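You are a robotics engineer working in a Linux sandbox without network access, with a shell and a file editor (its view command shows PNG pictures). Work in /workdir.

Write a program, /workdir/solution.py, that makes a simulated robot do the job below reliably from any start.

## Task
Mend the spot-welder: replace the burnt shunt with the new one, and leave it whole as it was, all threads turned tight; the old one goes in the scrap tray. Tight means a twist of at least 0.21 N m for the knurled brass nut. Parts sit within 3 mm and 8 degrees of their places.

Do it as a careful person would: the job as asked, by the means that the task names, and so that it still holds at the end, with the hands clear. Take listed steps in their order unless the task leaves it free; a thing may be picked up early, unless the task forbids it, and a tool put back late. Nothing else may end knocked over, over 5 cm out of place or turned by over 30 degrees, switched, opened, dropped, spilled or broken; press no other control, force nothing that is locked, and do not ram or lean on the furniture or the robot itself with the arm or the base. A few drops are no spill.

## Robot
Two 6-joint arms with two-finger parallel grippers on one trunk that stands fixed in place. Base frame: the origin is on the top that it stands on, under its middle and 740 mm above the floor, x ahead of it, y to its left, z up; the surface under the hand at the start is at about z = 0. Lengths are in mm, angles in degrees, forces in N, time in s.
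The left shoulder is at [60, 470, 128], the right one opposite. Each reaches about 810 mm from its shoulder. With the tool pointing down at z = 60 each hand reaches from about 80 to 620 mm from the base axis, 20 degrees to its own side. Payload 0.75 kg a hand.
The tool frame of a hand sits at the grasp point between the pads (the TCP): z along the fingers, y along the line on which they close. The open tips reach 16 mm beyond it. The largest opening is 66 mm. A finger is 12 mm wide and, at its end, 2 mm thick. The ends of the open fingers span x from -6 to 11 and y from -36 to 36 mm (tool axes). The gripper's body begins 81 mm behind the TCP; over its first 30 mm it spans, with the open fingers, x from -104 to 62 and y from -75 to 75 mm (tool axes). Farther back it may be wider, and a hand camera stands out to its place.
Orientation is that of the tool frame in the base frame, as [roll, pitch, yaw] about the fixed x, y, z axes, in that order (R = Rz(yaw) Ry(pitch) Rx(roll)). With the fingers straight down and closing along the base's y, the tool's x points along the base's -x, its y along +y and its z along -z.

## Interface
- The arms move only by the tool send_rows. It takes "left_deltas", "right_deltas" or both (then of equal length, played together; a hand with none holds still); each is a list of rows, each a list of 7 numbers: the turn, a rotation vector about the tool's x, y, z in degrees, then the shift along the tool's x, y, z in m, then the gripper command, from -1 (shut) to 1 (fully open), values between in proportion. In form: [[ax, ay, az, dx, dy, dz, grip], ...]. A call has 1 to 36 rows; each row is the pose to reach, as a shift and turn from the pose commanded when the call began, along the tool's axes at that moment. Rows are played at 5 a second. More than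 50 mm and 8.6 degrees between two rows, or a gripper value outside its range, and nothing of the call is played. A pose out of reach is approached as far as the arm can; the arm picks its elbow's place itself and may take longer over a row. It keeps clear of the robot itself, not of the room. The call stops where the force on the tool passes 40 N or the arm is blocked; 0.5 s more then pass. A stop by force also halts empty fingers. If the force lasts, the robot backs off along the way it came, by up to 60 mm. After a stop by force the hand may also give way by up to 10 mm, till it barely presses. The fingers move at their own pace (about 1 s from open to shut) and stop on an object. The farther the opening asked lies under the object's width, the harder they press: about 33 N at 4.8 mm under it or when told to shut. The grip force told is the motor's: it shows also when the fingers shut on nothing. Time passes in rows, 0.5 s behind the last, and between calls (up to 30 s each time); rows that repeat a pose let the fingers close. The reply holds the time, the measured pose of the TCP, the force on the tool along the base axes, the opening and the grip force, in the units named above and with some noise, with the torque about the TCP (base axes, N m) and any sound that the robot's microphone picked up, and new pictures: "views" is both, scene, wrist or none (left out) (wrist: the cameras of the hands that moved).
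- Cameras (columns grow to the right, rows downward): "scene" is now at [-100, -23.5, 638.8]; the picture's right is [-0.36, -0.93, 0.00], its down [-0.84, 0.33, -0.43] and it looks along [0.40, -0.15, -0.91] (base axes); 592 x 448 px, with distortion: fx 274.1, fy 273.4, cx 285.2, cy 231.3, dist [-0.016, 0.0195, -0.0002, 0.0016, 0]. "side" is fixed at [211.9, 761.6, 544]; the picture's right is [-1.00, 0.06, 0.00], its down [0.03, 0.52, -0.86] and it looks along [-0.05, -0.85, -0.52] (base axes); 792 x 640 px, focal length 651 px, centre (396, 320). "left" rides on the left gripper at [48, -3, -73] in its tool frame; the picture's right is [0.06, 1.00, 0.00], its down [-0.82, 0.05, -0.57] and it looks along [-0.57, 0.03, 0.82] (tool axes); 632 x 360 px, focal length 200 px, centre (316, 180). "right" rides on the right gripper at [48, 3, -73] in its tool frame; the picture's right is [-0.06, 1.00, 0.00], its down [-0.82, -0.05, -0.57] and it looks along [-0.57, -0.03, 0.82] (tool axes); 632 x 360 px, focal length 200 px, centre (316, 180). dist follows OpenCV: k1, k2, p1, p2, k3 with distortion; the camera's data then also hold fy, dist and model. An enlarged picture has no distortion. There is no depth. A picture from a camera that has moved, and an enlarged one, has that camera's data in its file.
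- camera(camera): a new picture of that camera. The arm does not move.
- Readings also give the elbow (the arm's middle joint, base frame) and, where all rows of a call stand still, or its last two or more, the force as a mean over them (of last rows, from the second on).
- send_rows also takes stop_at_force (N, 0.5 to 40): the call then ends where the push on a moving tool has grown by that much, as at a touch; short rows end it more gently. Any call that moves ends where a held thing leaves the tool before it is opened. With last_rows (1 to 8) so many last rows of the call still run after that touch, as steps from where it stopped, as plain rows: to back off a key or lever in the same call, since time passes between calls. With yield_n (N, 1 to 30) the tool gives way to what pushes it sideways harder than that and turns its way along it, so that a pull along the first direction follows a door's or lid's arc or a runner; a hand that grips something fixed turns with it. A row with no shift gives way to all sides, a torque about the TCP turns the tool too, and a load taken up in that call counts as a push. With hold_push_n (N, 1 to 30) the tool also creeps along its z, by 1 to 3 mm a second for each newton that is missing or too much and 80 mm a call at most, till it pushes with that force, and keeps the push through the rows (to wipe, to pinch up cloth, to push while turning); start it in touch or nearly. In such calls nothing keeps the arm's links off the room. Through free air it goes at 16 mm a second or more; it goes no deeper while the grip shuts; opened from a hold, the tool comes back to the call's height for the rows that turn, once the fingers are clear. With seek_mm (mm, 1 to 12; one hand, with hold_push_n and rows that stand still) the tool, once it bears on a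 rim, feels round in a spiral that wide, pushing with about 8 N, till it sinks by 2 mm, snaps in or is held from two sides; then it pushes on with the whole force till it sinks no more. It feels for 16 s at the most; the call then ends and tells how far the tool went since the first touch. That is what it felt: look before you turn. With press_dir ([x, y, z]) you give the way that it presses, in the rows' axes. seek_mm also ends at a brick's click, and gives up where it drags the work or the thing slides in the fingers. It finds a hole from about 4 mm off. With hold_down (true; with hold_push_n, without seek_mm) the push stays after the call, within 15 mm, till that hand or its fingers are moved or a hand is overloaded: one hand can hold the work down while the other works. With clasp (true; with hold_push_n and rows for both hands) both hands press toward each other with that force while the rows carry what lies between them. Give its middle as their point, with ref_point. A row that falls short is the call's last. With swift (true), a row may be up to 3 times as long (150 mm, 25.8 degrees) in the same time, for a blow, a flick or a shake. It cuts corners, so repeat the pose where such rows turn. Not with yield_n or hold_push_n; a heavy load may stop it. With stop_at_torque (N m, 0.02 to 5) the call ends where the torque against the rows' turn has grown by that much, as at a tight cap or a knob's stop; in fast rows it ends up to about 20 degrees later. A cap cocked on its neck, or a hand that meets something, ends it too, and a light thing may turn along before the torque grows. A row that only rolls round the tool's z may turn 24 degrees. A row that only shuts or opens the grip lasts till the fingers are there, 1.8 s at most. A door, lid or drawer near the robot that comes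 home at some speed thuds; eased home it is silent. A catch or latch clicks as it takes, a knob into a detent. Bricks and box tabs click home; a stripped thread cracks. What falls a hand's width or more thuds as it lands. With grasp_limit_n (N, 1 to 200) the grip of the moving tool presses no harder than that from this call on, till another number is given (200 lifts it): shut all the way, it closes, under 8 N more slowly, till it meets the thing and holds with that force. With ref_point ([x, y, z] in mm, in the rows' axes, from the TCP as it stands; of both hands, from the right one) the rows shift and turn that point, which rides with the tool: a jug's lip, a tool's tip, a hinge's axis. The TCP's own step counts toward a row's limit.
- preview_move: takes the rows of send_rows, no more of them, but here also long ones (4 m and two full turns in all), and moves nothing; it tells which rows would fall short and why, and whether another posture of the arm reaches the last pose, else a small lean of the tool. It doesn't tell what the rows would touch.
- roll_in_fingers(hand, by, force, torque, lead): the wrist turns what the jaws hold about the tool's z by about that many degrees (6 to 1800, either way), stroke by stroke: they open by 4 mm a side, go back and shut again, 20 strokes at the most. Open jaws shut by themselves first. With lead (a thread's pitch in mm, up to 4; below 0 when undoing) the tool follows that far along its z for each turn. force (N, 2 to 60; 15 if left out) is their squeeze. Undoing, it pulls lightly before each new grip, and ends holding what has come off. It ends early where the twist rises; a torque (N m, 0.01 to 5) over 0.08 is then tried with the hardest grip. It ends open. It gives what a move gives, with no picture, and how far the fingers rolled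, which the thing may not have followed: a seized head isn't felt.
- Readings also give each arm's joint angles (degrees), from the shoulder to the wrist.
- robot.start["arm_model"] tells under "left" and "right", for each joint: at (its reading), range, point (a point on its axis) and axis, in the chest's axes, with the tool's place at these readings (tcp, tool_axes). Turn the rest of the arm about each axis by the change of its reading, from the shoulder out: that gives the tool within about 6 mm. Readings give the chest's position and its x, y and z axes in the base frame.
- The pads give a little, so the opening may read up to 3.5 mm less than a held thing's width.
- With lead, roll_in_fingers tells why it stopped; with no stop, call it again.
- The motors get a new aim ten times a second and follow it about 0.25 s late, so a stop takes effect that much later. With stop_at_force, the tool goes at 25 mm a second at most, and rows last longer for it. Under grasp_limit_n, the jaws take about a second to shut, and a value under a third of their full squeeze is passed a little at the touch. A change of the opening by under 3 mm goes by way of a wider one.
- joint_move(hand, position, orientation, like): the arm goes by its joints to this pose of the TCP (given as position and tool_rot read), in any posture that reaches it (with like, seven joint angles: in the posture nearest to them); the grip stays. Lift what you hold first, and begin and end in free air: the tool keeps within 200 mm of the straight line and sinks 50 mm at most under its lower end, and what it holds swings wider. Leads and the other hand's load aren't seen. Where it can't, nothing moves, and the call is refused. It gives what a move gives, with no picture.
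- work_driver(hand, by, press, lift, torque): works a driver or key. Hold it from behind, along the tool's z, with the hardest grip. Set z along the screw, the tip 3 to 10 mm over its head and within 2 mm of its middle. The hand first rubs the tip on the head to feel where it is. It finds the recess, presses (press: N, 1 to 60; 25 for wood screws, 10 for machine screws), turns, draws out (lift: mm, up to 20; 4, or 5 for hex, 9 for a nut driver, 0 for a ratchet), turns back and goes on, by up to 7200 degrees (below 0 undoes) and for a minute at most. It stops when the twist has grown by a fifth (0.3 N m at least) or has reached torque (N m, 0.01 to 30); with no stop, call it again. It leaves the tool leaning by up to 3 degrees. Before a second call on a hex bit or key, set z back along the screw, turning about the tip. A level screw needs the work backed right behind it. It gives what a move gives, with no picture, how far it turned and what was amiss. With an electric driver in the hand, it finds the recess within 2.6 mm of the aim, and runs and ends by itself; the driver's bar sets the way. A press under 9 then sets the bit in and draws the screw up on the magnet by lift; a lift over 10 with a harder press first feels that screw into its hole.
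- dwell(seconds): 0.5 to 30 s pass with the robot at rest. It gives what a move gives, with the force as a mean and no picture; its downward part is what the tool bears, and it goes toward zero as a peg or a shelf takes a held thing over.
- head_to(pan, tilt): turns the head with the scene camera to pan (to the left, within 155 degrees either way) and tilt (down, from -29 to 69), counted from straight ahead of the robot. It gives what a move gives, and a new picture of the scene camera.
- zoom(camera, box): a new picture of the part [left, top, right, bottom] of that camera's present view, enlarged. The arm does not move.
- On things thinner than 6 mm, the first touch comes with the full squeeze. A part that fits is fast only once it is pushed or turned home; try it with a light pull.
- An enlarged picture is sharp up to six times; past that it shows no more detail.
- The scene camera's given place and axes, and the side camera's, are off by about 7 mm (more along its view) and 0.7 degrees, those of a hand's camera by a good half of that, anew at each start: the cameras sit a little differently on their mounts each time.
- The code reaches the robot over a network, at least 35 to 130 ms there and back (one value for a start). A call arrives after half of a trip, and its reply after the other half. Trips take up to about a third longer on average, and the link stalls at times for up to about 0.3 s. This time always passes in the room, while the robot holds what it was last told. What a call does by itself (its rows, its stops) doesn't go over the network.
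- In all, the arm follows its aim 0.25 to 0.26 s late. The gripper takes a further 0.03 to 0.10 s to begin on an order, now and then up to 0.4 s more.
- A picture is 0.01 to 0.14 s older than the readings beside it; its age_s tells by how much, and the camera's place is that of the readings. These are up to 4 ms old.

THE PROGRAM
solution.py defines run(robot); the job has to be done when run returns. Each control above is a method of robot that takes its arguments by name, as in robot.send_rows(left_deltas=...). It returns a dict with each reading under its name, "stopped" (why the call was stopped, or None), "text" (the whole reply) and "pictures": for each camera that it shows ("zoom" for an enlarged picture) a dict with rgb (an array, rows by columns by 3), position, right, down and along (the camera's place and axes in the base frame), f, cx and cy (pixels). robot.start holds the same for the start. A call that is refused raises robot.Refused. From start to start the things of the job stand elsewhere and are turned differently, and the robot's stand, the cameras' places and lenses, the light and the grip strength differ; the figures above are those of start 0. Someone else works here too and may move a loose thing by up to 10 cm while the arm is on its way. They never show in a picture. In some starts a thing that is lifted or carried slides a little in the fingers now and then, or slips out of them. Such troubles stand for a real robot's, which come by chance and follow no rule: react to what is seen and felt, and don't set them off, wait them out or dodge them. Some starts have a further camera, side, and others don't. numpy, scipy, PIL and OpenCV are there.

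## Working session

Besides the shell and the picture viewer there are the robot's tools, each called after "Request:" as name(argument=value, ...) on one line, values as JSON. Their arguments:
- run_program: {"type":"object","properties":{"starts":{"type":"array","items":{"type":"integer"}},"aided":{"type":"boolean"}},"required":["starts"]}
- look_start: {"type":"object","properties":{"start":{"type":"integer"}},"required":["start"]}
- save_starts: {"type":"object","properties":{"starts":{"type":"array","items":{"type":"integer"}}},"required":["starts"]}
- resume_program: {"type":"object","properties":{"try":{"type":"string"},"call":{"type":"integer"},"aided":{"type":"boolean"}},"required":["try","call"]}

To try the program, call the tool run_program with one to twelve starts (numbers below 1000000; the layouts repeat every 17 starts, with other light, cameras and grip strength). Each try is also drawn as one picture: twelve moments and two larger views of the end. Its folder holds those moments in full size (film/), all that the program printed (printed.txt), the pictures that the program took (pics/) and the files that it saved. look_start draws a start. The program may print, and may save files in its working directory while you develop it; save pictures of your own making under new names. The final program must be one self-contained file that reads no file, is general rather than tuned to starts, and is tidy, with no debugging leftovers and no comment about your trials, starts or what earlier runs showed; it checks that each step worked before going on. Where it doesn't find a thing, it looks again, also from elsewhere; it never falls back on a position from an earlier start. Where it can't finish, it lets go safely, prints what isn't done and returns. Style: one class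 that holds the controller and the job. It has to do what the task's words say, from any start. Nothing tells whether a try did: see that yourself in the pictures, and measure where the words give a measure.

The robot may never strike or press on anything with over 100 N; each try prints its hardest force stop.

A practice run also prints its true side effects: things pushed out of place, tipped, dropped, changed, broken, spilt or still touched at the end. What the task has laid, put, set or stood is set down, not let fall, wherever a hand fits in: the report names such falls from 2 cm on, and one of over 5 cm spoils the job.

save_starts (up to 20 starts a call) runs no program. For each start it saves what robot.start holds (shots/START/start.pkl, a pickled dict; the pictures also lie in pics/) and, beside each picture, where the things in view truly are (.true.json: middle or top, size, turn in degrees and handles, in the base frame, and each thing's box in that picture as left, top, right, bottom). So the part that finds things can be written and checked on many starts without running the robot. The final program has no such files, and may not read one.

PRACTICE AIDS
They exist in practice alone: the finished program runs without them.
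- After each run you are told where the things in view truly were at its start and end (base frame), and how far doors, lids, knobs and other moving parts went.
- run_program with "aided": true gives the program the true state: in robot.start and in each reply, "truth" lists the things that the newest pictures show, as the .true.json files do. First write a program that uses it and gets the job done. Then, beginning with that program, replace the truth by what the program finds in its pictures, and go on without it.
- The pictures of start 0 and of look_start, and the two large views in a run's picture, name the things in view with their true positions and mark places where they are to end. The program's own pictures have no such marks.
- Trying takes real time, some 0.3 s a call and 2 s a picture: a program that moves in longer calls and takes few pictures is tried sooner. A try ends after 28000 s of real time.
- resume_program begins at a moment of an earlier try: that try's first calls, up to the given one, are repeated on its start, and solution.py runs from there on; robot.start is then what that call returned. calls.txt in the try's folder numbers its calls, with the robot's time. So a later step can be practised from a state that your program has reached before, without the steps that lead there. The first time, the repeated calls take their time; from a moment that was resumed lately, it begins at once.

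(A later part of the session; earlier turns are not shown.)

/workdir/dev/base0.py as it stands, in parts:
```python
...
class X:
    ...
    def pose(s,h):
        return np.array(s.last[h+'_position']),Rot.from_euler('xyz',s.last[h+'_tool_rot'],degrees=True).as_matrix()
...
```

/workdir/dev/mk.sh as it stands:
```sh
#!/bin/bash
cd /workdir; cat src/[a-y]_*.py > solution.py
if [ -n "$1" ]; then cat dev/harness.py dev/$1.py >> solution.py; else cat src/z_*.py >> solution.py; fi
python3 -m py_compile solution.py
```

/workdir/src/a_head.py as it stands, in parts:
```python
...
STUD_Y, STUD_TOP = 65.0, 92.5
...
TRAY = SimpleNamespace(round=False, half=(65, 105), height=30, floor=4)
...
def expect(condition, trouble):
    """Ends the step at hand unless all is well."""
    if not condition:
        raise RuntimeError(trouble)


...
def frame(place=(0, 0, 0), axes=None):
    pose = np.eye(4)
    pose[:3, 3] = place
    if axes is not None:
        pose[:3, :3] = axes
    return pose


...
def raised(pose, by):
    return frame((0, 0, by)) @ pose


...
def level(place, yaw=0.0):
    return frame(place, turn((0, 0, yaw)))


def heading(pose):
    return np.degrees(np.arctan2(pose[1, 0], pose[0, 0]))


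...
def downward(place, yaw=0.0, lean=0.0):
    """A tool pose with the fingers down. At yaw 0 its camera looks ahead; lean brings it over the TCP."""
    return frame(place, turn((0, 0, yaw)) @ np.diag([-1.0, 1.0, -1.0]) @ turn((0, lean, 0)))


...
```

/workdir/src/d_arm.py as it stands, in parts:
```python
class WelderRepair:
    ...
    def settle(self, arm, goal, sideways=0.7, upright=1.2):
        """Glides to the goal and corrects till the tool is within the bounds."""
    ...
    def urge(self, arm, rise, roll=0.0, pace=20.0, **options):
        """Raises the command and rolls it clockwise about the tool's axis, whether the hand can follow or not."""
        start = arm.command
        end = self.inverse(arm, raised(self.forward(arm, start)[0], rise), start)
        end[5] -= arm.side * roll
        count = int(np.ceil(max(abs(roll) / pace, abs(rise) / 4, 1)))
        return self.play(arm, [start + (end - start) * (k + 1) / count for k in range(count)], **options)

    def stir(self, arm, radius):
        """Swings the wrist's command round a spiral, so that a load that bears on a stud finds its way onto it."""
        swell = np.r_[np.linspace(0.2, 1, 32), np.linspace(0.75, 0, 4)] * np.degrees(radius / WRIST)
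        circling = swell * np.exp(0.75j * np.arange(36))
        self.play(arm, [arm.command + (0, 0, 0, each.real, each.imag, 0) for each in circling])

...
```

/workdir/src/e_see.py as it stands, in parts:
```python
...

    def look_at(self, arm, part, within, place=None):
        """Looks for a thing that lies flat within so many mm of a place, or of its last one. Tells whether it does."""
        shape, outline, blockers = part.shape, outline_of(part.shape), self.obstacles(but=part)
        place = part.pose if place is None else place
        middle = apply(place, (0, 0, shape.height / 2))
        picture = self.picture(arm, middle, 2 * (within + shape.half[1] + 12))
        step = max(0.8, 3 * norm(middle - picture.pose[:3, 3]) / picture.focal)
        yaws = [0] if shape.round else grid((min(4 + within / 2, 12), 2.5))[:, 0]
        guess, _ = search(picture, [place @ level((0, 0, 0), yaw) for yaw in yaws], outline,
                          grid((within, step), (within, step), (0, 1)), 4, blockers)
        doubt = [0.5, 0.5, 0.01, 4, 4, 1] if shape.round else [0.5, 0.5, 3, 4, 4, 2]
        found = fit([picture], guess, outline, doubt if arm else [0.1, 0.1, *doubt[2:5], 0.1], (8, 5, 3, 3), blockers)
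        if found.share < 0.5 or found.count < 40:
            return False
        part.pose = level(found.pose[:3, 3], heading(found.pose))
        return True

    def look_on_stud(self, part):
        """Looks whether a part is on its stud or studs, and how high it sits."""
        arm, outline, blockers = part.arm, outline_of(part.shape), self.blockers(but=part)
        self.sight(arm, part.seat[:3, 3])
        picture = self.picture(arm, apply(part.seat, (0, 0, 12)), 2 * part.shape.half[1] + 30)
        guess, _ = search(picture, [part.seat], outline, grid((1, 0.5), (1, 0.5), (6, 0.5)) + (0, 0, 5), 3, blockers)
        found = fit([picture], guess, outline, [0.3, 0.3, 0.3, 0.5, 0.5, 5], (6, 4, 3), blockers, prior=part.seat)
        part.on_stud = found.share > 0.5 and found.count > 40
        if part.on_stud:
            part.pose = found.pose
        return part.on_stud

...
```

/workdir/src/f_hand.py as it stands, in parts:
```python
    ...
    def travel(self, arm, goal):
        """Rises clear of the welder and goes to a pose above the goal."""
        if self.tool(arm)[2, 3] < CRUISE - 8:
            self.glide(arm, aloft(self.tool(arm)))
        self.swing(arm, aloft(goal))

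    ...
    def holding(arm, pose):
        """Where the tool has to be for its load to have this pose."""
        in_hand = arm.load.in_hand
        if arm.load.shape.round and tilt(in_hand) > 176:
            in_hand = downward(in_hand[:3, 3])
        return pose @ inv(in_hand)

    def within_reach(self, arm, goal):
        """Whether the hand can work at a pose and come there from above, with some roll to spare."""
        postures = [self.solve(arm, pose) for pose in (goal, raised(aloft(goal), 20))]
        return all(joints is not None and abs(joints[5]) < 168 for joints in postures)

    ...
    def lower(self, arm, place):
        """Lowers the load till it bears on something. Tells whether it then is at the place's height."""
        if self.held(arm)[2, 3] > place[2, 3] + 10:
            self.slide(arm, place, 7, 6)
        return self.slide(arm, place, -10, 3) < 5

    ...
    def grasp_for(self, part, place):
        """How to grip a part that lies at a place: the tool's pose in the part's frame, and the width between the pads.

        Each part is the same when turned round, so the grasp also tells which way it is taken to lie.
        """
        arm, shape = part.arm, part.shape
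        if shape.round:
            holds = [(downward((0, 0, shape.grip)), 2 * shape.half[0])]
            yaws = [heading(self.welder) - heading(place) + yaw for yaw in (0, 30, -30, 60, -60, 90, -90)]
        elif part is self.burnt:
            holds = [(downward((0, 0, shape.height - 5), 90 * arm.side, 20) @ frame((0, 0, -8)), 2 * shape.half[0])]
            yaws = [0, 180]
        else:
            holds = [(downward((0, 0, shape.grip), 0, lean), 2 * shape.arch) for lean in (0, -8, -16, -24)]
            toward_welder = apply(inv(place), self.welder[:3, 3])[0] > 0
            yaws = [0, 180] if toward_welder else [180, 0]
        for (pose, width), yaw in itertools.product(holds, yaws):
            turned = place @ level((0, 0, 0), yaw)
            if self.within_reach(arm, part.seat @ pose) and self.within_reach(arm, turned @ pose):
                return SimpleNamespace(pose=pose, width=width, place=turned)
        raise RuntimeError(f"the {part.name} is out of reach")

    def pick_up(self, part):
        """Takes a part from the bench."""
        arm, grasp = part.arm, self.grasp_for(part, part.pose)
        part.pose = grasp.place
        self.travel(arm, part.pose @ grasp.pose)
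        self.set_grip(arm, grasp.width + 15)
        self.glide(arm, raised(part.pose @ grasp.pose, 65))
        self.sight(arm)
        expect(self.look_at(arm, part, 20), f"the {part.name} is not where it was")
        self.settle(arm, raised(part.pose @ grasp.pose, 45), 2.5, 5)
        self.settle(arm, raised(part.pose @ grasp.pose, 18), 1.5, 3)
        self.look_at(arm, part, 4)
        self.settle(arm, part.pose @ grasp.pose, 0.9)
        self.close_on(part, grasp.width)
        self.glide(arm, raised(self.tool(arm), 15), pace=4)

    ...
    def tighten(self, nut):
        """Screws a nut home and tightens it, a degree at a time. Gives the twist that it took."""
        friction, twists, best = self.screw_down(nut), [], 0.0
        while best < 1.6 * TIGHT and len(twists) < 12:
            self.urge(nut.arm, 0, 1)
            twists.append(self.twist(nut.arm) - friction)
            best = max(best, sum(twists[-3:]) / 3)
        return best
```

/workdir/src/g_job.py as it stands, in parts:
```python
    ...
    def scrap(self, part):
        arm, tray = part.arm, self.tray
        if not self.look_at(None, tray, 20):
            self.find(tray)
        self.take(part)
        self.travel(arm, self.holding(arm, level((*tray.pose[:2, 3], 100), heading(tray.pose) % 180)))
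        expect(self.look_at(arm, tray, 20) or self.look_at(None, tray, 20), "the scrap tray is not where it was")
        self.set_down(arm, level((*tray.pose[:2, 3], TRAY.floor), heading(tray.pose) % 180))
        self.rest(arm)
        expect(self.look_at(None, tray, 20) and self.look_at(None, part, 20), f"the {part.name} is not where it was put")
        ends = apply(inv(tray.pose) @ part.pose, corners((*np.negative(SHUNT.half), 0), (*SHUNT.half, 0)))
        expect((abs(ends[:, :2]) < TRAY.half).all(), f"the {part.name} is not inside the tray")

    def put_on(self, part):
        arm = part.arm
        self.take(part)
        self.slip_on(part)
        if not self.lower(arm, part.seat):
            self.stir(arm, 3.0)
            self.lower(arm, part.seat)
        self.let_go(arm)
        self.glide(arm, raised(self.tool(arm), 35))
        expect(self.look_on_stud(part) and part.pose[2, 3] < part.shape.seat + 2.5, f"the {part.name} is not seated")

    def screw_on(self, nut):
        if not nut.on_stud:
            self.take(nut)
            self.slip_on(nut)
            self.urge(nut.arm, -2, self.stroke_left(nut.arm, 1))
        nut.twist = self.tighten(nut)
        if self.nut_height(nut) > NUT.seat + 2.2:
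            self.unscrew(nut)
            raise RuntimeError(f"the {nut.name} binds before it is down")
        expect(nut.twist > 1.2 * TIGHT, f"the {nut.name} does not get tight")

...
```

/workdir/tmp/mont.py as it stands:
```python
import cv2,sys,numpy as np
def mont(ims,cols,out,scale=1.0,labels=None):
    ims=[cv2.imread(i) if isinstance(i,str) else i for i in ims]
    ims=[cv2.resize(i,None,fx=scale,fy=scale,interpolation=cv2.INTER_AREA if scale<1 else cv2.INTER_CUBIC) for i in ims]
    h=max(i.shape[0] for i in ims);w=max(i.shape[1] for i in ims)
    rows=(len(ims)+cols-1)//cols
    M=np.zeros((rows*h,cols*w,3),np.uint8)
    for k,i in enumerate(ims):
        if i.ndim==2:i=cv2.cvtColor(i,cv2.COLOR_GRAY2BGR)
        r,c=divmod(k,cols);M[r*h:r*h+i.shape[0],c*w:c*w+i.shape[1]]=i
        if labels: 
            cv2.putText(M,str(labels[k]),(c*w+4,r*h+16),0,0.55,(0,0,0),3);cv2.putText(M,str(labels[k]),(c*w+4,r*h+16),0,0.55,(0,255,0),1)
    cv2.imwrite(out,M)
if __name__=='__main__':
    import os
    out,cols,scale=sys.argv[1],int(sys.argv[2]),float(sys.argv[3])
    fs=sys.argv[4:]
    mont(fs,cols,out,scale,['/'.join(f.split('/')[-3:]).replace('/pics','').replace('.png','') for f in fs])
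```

```bash
cd /workdir && python3 tmp/mont.py tmp/m.png 2 1.2 runs/017_start104/fit143_0_n434_look_on_stud.jpg runs/017_start104/fit14[4-9]*look_on_stud.jpg runs/017_start105/fit197* $(ls runs/017_start102/*look_on_stud* | sed -n 4p); for s in 102 103 105 107; do echo $s; grep 'urge<tighten' runs/017_start$s/out.txt | sed -e 's/.*Tz //' -e 's/ w / /' | awk '{printf "%s(%s) ", $1,$2}'; echo; grep 'screw_down' runs/017_start$s/out.txt | grep -o 'Tz [-0-9.]*' | awk '{printf "%s ",$2}'; echo; grep -c 'stir' runs/017_start$s/out.txt; grep '!!! ' runs/017_start$s/out.txt | tr '\n' ' '; echo; done; grep -ih 'sound\|heard\|crack\|thud' runs/01[67]*/out.txt | cut -c150-500 | head
```

```text
102
-0.01(28.9) 0.33(28.9) 0.45(28.9) 0.48(28.9) 0.51(28.9) 0.22(28.3) 0.51(28.3) 0.5(28.3) 0.48(28.3) 
0.09 0.09 0.13 0.09 0.1 0.13 0.15 -0.26 0.09 0.12 0.06 0.06 0.11 0.09 0.13 -0.2 
0
[169] !!! sight right False [204] !!! sight right False [291] !!! sight right False [658] PRINT !!! The welder is mended; the left nut took 0.40 N m, the right nut took 0.39 N m 
103
-0.03(28.3) 0.34(28.3) 0.43(28.3) 0.4(28.3) 0.49(28.4) -0.01(28.8) 0.37(28.8) 0.47(28.9) 0.46(28.9) 0.46(28.9) 
0.05 0.09 0.03 0.06 0.09 0.09 0.14 -0.36 0.11 0.11 0.12 0.11 0.11 0.11 0.15 0.2 -0.27 
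0
[171] !!! sight right False [284] !!! sight right False [662] PRINT !!! The welder is mended; the left nut took 0.35 N m, the right nut took 0.36 N m 
105
0.08(29.1) 0.44(29.1) 0.36(29.1) 0.38(29.1) 0.42(29.1) 0.39(29.1) 0.37(29.1) 0.36(29.1) 0.34(29.1) 0.33(29.1) 0.31(29.1) 0.32(28.8) 0.19(29.1) 0.4(29.1) 0.34(29.1) 0.37(29.1) 0.34(29.1) 0.34(29.1) 0.29(29.1) 0.28(28.8) 0.25(28.8) 0.27(28.8) 0.25(28.8) 0.26(28.8) 
0.08 0.15 0.07 0.09 0.08 0.12 0.12 -0.3 0.1 0.1 0.1 0.09 0.05 0.09 0.11 -0.34 
2
[170] !!! sight right False [295] !!! sight right False [370] !!! look_at left left collar False [-113.12 227.13 -0.26] 0.1 [379] PRINT !!! Starting the step over, as the fingers missed the left collar. [384] !!! look_at left collar False [-113.12 227.13 -0.26] 0.1 [391] !!! sight left False [728] PRINT !!! The welder is mended; the left nut took 0.27 N m, the right nut took 0.31 N m 
107
0.04(28.2) 0.39(28.2) 0.43(28.2) 0.41(28.2) 0.44(28.2) 0.46(28.2) 0.49(28.2) 0.01(29.0) 0.36(29.0) 0.44(29.0) 0.44(29.0) 0.47(29.0) 0.44(29.0) 0.42(29.0) 0.46(29.0) 0.45(29.0) 0.38(29.0) 0.38(29.0) 0.37(29.0) 
0.1 0.12 0.07 0.13 0.07 0.08 0.12 -0.37 0.12 0.1 0.13 0.12 0.13 0.1 -0.38 
2
[177] !!! sight right False [215] !!! sight right False [301] !!! sight right False [481] !!! sight right False [702] PRINT !!! The welder is mended; the left nut took 0.33 N m, the right nut took 0.35 N m 
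```

View /workdir/tmp/m.png

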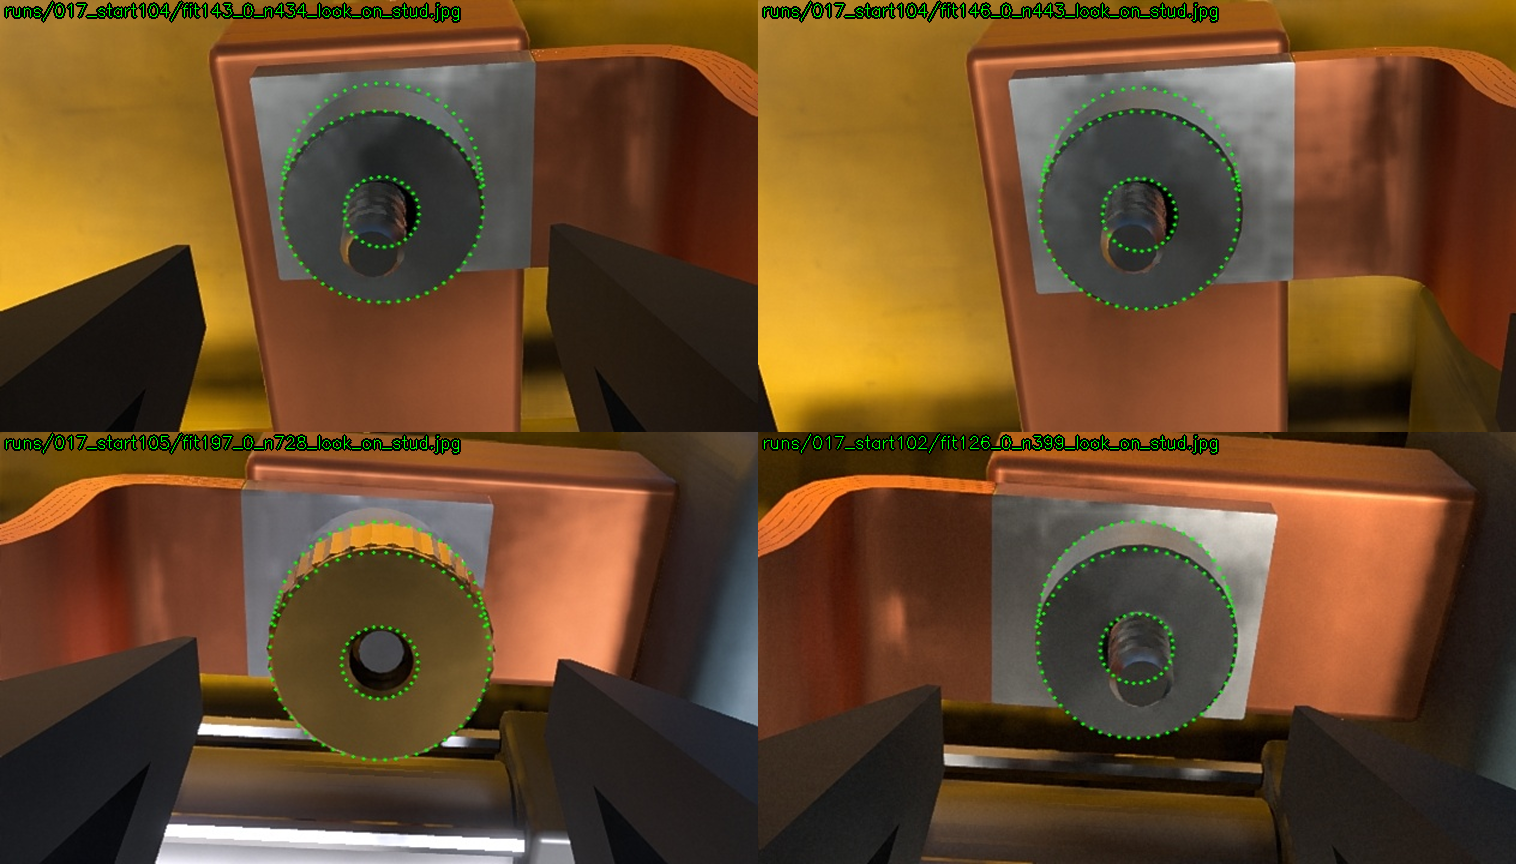

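```bash
cd /workdir && cat > tmp/ed.py <<'E'
def sub(p, *pairs):
    p='/workdir/'+p; s=open(p).read()
    for a,b in zip(pairs[::2],pairs[1::2]):
        assert s.count(a)==1,(p,s.count(a),a)
        s=s.replace(a,b)
    open(p,'w').write(s)
def cut(p, a, b, new):
    p='/workdir/'+p; s=open(p).read(); i=s.index(a); j=s.index(b,i) if b else len(s)
    open(p,'w').write(s[:i]+new+s[j:])
E
python3 - <<'E'
exec(open('/workdir/tmp/ed.py').read())
sub('src/f_hand.py',
'''            holds = [(downward((0, 0, shape.height - 5), 90 * arm.side, 20) @ frame((0, 0, -8)), 2 * shape.half[0])]
''','''            holds = [(downward((0, 0, shape.height - 5), 90 * arm.side * way, 20 * way) @ frame((0, 0, -8)),
                      2 * shape.half[0]) for way in (1, -1)]
''',
'''        self.look_at(arm, part, 4)
        self.settle(arm, part.pose @ grasp.pose, 0.9)''','''        expect(self.look_at(arm, part, 4, least=0.3), f"the {part.name} is not where it was")
        self.settle(arm, part.pose @ grasp.pose, 0.9)''',
'''len(twists) < 12:
            self.urge(nut.arm, 0, 1)''','''len(twists) < 30:
            self.urge(nut.arm, 0, 1.5)''',
"tightens it, a degree at a time","tightens it little by little")
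sub('src/e_see.py',"within, place=None):","within, place=None, least=0.5):","if found.share < 0.5 or found.count < 40:","if found.share < least or found.count < 80 * least:",
"part.on_stud = found.share > 0.5 and found.count > 40","part.on_stud = found.share > 0.42 and found.count > 40",
"[0.3, 0.3, 0.3, 0.5, 0.5, 5]","[0.3, 0.3, 0.3, 0.8, 0.8, 5]")
sub('src/g_job.py','''            self.stir(arm, 3.0)
            self.lower(arm, part.seat)
''','''            self.stir(arm, 3.0)
            expect(self.lower(arm, part.seat), f"the {part.name} sticks on its stud")
''',"part.shape.seat + 2.5","part.shape.seat + 5","NUT.seat + 2.2","NUT.seat + 3.5",
'''        self.travel(arm, self.holding(arm, level((*tray.pose[:2, 3], 100), heading(tray.pose) % 180)))
''','''        tray.pose = level(tray.pose[:3, 3], heading(tray.pose) % 180)
        if not self.within_reach(arm, self.holding(arm, tray.pose)):
            tray.pose = tray.pose @ level((0, 0, 0), 180)
        self.travel(arm, self.holding(arm, raised(tray.pose, STUD_TOP + 15)))
''','''level((*tray.pose[:2, 3], TRAY.floor), heading(tray.pose) % 180))''','''level((*tray.pose[:2, 3], TRAY.floor), heading(tray.pose)))''')
E
dev/mk.sh job
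```

```text
(no output)
```

Request:
run_program(starts=[1,106,108,109,110,111,112,113,114,115], aided=true)

```text
start 1: the program ran to its end; ended at 434 s after 319 calls; force stops 0; side effects: none; picture: runs/018_start1/film.png
truly, at the start (base frame, mm): new shunt middle [377.0, 236.0, 26.0], turned -43.0 degrees; pressure collar middle [263.0, 5.0, 74.0], turned -90.0 degrees; pressure collar middle [263.0, -125.0, 74.0], turned -90.0 degrees; knurled brass nut middle [263.0, 5.0, 88.0], turned -90.0 degrees; knurled brass nut middle [263.0, -125.0, 88.0], turned -90.0 degrees; burnt shunt middle [263.0, -60.0, 88.0], turned -90.0 degrees; scrap tray top [303.0, -415.0, 4.0], turned -90.0 degrees; scrap tray middle [303.0, -415.0, 15.0], turned -90.0 degrees; leaflet middle [568.0, -105.0, 133.0], turned -94.0 degrees; mug middle [588.0, -530.0, 48.0], turned 50.0 degrees
truly, at the end (base frame, mm): new shunt middle [377.0, 236.0, 26.0], turned -43.0 degrees; pressure collar middle [263.0, 5.0, 74.0], turned -90.0 degrees; pressure collar middle [263.0, -125.0, 74.0], turned -90.0 degrees; knurled brass nut middle [149.0, 89.0, 9.0], turned -83.0 degrees; knurled brass nut middle [263.0, -125.0, 95.0], turned -14.0 degrees; burnt shunt middle [263.0, -60.0, 88.0], turned -90.0 degrees; scrap tray top [303.0, -415.0, 4.0], turned -90.0 degrees; scrap tray middle [303.0, -415.0, 15.0], turned -90.0 degrees; mug middle [588.0, -530.0, 48.0], turned 50.0 degrees; dust mask middle [588.0, 410.0, 32.0], turned -70.0 degrees
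[170] Starting the step over, as the right nut slipped from the fingers.
[195] Starting the step over, as the right nut slipped from the fingers.
[236] Starting the step over, as the right nut is not to be seen.
[276] Starting the step over, as the right nut is not to be seen.
[316] Giving up, as the right nut is not to be seen. Not done: lay aside the right nut, lay aside the right collar, lay aside the left collar, scrap the burnt shunt, put on the new shunt, put on the left collar, put on the right collar, screw on the right nut, screw on the left nut.

start 106: the program ran to its end; ended at 1142 s after 691 calls; force stops 0; side effects: none; picture: runs/018_start106/film.png
truly, at the start (base frame, mm): new shunt middle [318.0, 439.0, 26.0], turned 50.0 degrees; pressure collar middle [163.0, 105.0, 74.0], turned -90.0 degrees; pressure collar middle [163.0, -25.0, 74.0], turned -90.0 degrees; knurled brass nut middle [163.0, 105.0, 88.0], turned -90.0 degrees; knurled brass nut middle [163.0, -25.0, 88.0], turned -90.0 degrees; burnt shunt middle [163.0, 40.0, 88.0], turned -90.0 degrees; scrap tray top [203.0, -315.0, 4.0], turned -90.0 degrees; mug middle [488.0, -430.0, 48.0], turned 50.0 degrees; leaflet middle [470.0, -4.0, 133.0], turned -83.0 degrees; scrap tray middle [203.0, -315.0, 15.0], turned -90.0 degrees; dust mask middle [488.0, 510.0, 32.0], turned -70.0 degrees
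truly, at the end (base frame, mm): new shunt middle [163.0, 40.0, 88.0], turned 90.0 degrees; pressure collar middle [164.0, 105.0, 73.0], turned -90.0 degrees; pressure collar middle [164.0, -25.0, 73.0], turned -90.0 degrees; knurled brass nut middle [163.0, 105.0, 87.0], turned -95.0 degrees; knurled brass nut middle [163.0, -25.0, 87.0], turned 110.0 degrees; burnt shunt middle [187.0, -313.0, 30.0], turned 0.0 degrees; scrap tray top [203.0, -315.0, 4.0], turned -90.0 degrees; mug middle [488.0, -430.0, 48.0], turned 50.0 degrees; dust mask middle [488.0, 510.0, 32.0], turned -70.0 degrees; scrap tray middle [203.0, -315.0, 15.0], turned -90.0 degrees
[687] The welder is mended; the left nut took 0.34 N m, the right nut took 0.34 N m

start 108: the program ran to its end; ended at 830 s after 536 calls; force stops 0; side effects: none; picture: runs/018_start108/film.png
truly, at the start (base frame, mm): new shunt middle [278.0, 365.0, 26.0], turned -34.0 degrees; pressure collar middle [213.0, 105.0, 74.0], turned -90.0 degrees; pressure collar middle [213.0, -25.0, 74.0], turned -90.0 degrees; knurled brass nut middle [213.0, 105.0, 88.0], turned -90.0 degrees; knurled brass nut middle [213.0, -25.0, 88.0], turned -90.0 degrees; burnt shunt middle [213.0, 40.0, 88.0], turned -90.0 degrees; scrap tray top [253.0, -315.0, 4.0], turned -90.0 degrees; leaflet middle [538.0, -57.0, 133.0], turned -80.0 degrees; scrap tray middle [253.0, -315.0, 15.0], turned -90.0 degrees
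truly, at the end (base frame, mm): new shunt middle [214.0, 40.0, 88.0], turned 90.0 degrees; pressure collar middle [214.0, 105.0, 74.0], turned -90.0 degrees; pressure collar middle [96.0, -191.0, 13.0], turned 180.0 degrees; knurled brass nut middle [100.0, 188.0, 9.0], turned -81.0 degrees; knurled brass nut middle [99.0, -128.0, 9.0], turned 135.0 degrees; burnt shunt middle [252.0, -315.0, 30.0], turned 0.0 degrees; scrap tray top [253.0, -315.0, 4.0], turned -90.0 degrees; scrap tray middle [253.0, -315.0, 15.0], turned -90.0 degrees; mug middle [538.0, -430.0, 48.0], turned 50.0 degrees; dust mask middle [538.0, 510.0, 32.0], turned -70.0 degrees
[422] Starting the step over, as the right collar slipped from the fingers.
[459] Starting the step over, as the right collar is not to be seen.
[496] Starting the step over, as the right collar is not to be seen.
[533] Giving up, as the right collar is not to be seen. Not done: put on the right collar, screw on the right nut, screw on the left nut.

start 109: the program ran to its end; ended at 1136 s after 676 calls; force stops 0; side effects: none; picture: runs/018_start109/film.png
truly, at the start (base frame, mm): new shunt middle [241.0, 345.0, 26.0], turned 125.0 degrees; pressure collar middle [263.0, 55.0, 74.0], turned -90.0 degrees; pressure collar middle [263.0, -75.0, 74.0], turned -90.0 degrees; knurled brass nut middle [263.0, 55.0, 88.0], turned -90.0 degrees; knurled brass nut middle [263.0, -75.0, 88.0], turned -90.0 degrees; burnt shunt middle [263.0, -10.0, 88.0], turned -90.0 degrees; scrap tray top [303.0, -365.0, 4.0], turned -90.0 degrees; scrap tray middle [303.0, -365.0, 15.0], turned -90.0 degrees; leaflet middle [621.0, 62.0, 133.0], turned -89.0 degrees
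truly, at the end (base frame, mm): new shunt middle [263.0, -9.0, 88.0], turned -90.0 degrees; pressure collar middle [264.0, 55.0, 73.0], turned -90.0 degrees; pressure collar middle [263.0, -76.0, 73.0], turned -89.0 degrees; knurled brass nut middle [263.0, 55.0, 87.0], turned -102.0 degrees; knurled brass nut middle [263.0, -75.0, 87.0], turned 130.0 degrees; burnt shunt middle [304.0, -366.0, 30.0], turned 0.0 degrees; scrap tray top [303.0, -365.0, 4.0], turned -90.0 degrees; scrap tray middle [303.0, -365.0, 15.0], turned -90.0 degrees; mug middle [588.0, -480.0, 48.0], turned 50.0 degrees; dust mask middle [588.0, 460.0, 32.0], turned -70.0 degrees
[672] The welder is mended; the left nut took 0.37 N m, the right nut took 0.35 N m

start 110: the program ran to its end; ended at 1152 s after 694 calls; force stops 0; side effects: none; picture: runs/018_start110/film.png
truly, at the start (base frame, mm): new shunt middle [244.0, 359.0, 26.0], turned -152.0 degrees; pressure collar middle [263.0, 155.0, 74.0], turned -90.0 degrees; pressure collar middle [263.0, 25.0, 74.0], turned -90.0 degrees; knurled brass nut middle [263.0, 155.0, 88.0], turned -90.0 degrees; knurled brass nut middle [263.0, 25.0, 88.0], turned -90.0 degrees; burnt shunt middle [263.0, 90.0, 88.0], turned -90.0 degrees; scrap tray top [303.0, -265.0, 4.0], turned -90.0 degrees; scrap tray middle [303.0, -265.0, 15.0], turned -90.0 degrees; leaflet middle [614.0, 99.0, 133.0], turned -89.0 degrees
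truly, at the end (base frame, mm): new shunt middle [263.0, 89.0, 88.0], turned -90.0 degrees; pressure collar middle [264.0, 154.0, 73.0], turned -90.0 degrees; pressure collar middle [264.0, 26.0, 73.0], turned -90.0 degrees; knurled brass nut middle [263.0, 155.0, 87.0], turned -109.0 degrees; knurled brass nut middle [263.0, 25.0, 87.0], turned 116.0 degrees; burnt shunt middle [304.0, -264.0, 30.0], turned 0.0 degrees; scrap tray top [303.0, -265.0, 4.0], turned -90.0 degrees; scrap tray middle [303.0, -265.0, 15.0], turned -90.0 degrees; dust mask middle [588.0, 560.0, 32.0], turned -70.0 degrees; mug middle [588.0, -380.0, 48.0], turned 50.0 degrees
[690] The welder is mended; the left nut took 0.37 N m, the right nut took 0.41 N m

start 111: the program ran to its end; ended at 620 s after 362 calls; force stops 0; side effects: none; picture: runs/018_start111/film.png
truly, at the start (base frame, mm): new shunt middle [101.0, 249.0, 26.0], turned -121.0 degrees; pressure collar middle [263.0, 55.0, 74.0], turned -90.0 degrees; pressure collar middle [263.0, -75.0, 74.0], turned -90.0 degrees; knurled brass nut middle [263.0, 55.0, 88.0], turned -90.0 degrees; knurled brass nut middle [263.0, -75.0, 88.0], turned -90.0 degrees; burnt shunt middle [263.0, -10.0, 88.0], turned -90.0 degrees; scrap tray top [303.0, -365.0, 4.0], turned -90.0 degrees; scrap tray middle [303.0, -365.0, 15.0], turned -90.0 degrees; leaflet middle [570.0, -118.0, 133.0], turned -88.0 degrees
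truly, at the end (base frame, mm): new shunt middle [101.0, 249.0, 26.0], turned -121.0 degrees; pressure collar middle [154.0, 64.0, 6.0], turned -90.0 degrees; pressure collar middle [148.0, -82.0, 6.0], turned -89.0 degrees; knurled brass nut middle [145.0, 139.0, 9.0], turned -81.0 degrees; knurled brass nut middle [147.0, -159.0, 9.0], turned 159.0 degrees; burnt shunt middle [280.0, -50.0, 70.0], turned -80.0 degrees; scrap tray top [303.0, -365.0, 4.0], turned -90.0 degrees; scrap tray middle [303.0, -365.0, 15.0], turned -90.0 degrees; mug middle [588.0, -480.0, 48.0], turned 50.0 degrees; dust mask middle [588.0, 460.0, 32.0], turned -70.0 degrees
[286] Starting the step over, as the burnt shunt slipped from the fingers.
[311] Starting the step over, as the burnt shunt is not where it was.
[334] Starting the step over, as the burnt shunt is not where it was.
[358] Giving up, as the burnt shunt is not where it was. Not done: scrap the burnt shunt, put on the new shunt, put on the left collar, put on the right collar, screw on the right nut, screw on the left nut.

start 112: the program ran to its end; ended at 1280 s after 793 calls; force stops 0; side effects: none; picture: runs/018_start112/film.png
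truly, at the start (base frame, mm): new shunt middle [379.0, 302.0, 26.0], turned 26.0 degrees; pressure collar middle [263.0, 55.0, 74.0], turned -90.0 degrees; pressure collar middle [263.0, -75.0, 74.0], turned -90.0 degrees; knurled brass nut middle [263.0, 55.0, 88.0], turned -90.0 degrees; knurled brass nut middle [263.0, -75.0, 88.0], turned -90.0 degrees; burnt shunt middle [263.0, -10.0, 88.0], turned -90.0 degrees; scrap tray top [303.0, -365.0, 4.0], turned -90.0 degrees; leaflet middle [552.0, -15.0, 133.0], turned -85.0 degrees; scrap tray middle [303.0, -365.0, 15.0], turned -90.0 degrees
truly, at the end (base frame, mm): new shunt middle [263.0, -10.0, 88.0], turned 90.0 degrees; pressure collar middle [264.0, 54.0, 73.0], turned -90.0 degrees; pressure collar middle [263.0, -74.0, 73.0], turned -90.0 degrees; knurled brass nut middle [263.0, 55.0, 87.0], turned -106.0 degrees; knurled brass nut middle [263.0, -75.0, 87.0], turned 45.0 degrees; burnt shunt middle [302.0, -365.0, 30.0], turned 0.0 degrees; scrap tray top [303.0, -365.0, 4.0], turned -90.0 degrees; scrap tray middle [303.0, -365.0, 15.0], turned -90.0 degrees; mug middle [588.0, -480.0, 48.0], turned 50.0 degrees; dust mask middle [588.0, 460.0, 32.0], turned -70.0 degrees
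[176] Starting the step over, as the right nut slipped from the fingers.
[200] Starting the step over, as the right nut slipped from the fingers.
[789] The welder is mended; the left nut took 0.35 N m, the right nut took 0.36 N m

start 113: the program ran to its end; ended at 1863 s after 909 calls; force stops 0; side effects: none; picture: runs/018_start113/film.png
truly, at the start (base frame, mm): new shunt middle [329.0, 432.0, 26.0], turned -135.0 degrees; pressure collar middle [213.0, 105.0, 74.0], turned -90.0 degrees; pressure collar middle [213.0, -25.0, 74.0], turned -90.0 degrees; knurled brass nut middle [213.0, 105.0, 88.0], turned -90.0 degrees; knurled brass nut middle [213.0, -25.0, 88.0], turned -90.0 degrees; burnt shunt middle [213.0, 40.0, 88.0], turned -90.0 degrees; scrap tray top [253.0, -315.0, 4.0], turned -90.0 degrees; leaflet middle [539.0, -3.0, 133.0], turned -92.0 degrees; scrap tray middle [253.0, -315.0, 15.0], turned -90.0 degrees; dust mask middle [538.0, 510.0, 32.0], turned -70.0 degrees
truly, at the end (base frame, mm): new shunt middle [214.0, 39.0, 88.0], turned -90.0 degrees; pressure collar middle [213.0, 104.0, 74.0], turned -108.0 degrees; pressure collar middle [213.0, -25.0, 74.0], turned 64.0 degrees; knurled brass nut middle [102.0, 189.0, 9.0], turned -81.0 degrees; knurled brass nut middle [213.0, -25.0, 88.0], turned -54.0 degrees; burnt shunt middle [252.0, -316.0, 30.0], turned 0.0 degrees; scrap tray top [253.0, -315.0, 4.0], turned -90.0 degrees; scrap tray middle [253.0, -315.0, 15.0], turned -90.0 degrees; mug middle [538.0, -430.0, 48.0], turned 50.0 degrees; dust mask middle [538.0, 510.0, 32.0], turned -70.0 degrees
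[172] Starting the step over, as the right nut slipped from the fingers.
[175] Starting the step over, as the right arm was stopped on its way.
[223] Starting the step over, as the right nut slipped from the fingers.
[571] Starting the step over, as the right nut slipped from the fingers.
[705] Starting the step over, as the right nut does not run down its thread.
[804] Starting the step over, as the right nut does not run down its thread.
[899] Giving up, as the right nut does not run down its thread. Not done: screw on the right nut, screw on the left nut.

start 114: the program ran to its end; ended at 1161 s after 709 calls; force stops 0; side effects: none; picture: runs/018_start114/film.png
truly, at the start (base frame, mm): new shunt middle [231.0, 393.0, 26.0], turned -157.0 degrees; pressure collar middle [263.0, 55.0, 74.0], turned -90.0 degrees; pressure collar middle [263.0, -75.0, 74.0], turned -90.0 degrees; knurled brass nut middle [263.0, 55.0, 88.0], turned -90.0 degrees; knurled brass nut middle [263.0, -75.0, 88.0], turned -90.0 degrees; burnt shunt middle [263.0, -10.0, 88.0], turned -90.0 degrees; scrap tray top [303.0, -365.0, 4.0], turned -90.0 degrees; leaflet middle [591.0, 46.0, 133.0], turned -79.0 degrees; scrap tray middle [303.0, -365.0, 15.0], turned -90.0 degrees
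truly, at the end (base frame, mm): new shunt middle [263.0, -11.0, 88.0], turned -90.0 degrees; pressure collar middle [263.0, 55.0, 73.0], turned -91.0 degrees; pressure collar middle [264.0, -74.0, 73.0], turned -90.0 degrees; knurled brass nut middle [263.0, 55.0, 87.0], turned -106.0 degrees; knurled brass nut middle [263.0, -75.0, 87.0], turned 118.0 degrees; burnt shunt middle [303.0, -365.0, 30.0], turned 0.0 degrees; scrap tray top [303.0, -365.0, 4.0], turned -90.0 degrees; scrap tray middle [303.0, -365.0, 15.0], turned -90.0 degrees; mug middle [588.0, -480.0, 48.0], turned 50.0 degrees; dust mask middle [588.0, 460.0, 32.0], turned -70.0 degrees
[705] The welder is mended; the left nut took 0.35 N m, the right nut took 0.40 N m

start 115: the program ran to its end; ended at 1158 s after 663 calls; force stops 0; side effects: none; picture: runs/018_start115/film.png
truly, at the start (base frame, mm): new shunt middle [403.0, 354.0, 26.0], turned 94.0 degrees; pressure collar middle [263.0, 55.0, 74.0], turned -90.0 degrees; pressure collar middle [263.0, -75.0, 74.0], turned -90.0 degrees; knurled brass nut middle [263.0, 55.0, 88.0], turned -90.0 degrees; knurled brass nut middle [263.0, -75.0, 88.0], turned -90.0 degrees; burnt shunt middle [263.0, -10.0, 88.0], turned -90.0 degrees; scrap tray top [303.0, -365.0, 4.0], turned -90.0 degrees; scrap tray middle [303.0, -365.0, 15.0], turned -90.0 degrees; leaflet middle [576.0, -67.0, 133.0], turned -76.0 degrees
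truly, at the end (base frame, mm): new shunt middle [263.0, -11.0, 88.0], turned -90.0 degrees; pressure collar middle [263.0, 55.0, 73.0], turned -90.0 degrees; pressure collar middle [263.0, -74.0, 73.0], turned -90.0 degrees; knurled brass nut middle [263.0, 55.0, 87.0], turned -118.0 degrees; knurled brass nut middle [263.0, -75.0, 87.0], turned 79.0 degrees; burnt shunt middle [303.0, -364.0, 30.0], turned 0.0 degrees; scrap tray top [303.0, -365.0, 4.0], turned -90.0 degrees; scrap tray middle [303.0, -365.0, 15.0], turned -90.0 degrees; mug middle [588.0, -480.0, 48.0], turned 50.0 degrees; dust mask middle [588.0, 460.0, 32.0], turned -70.0 degrees
[308] Starting the step over, as the new shunt is not where it was.
[659] The welder is mended; the left nut took 0.35 N m, the right nut took 0.41 N m
```

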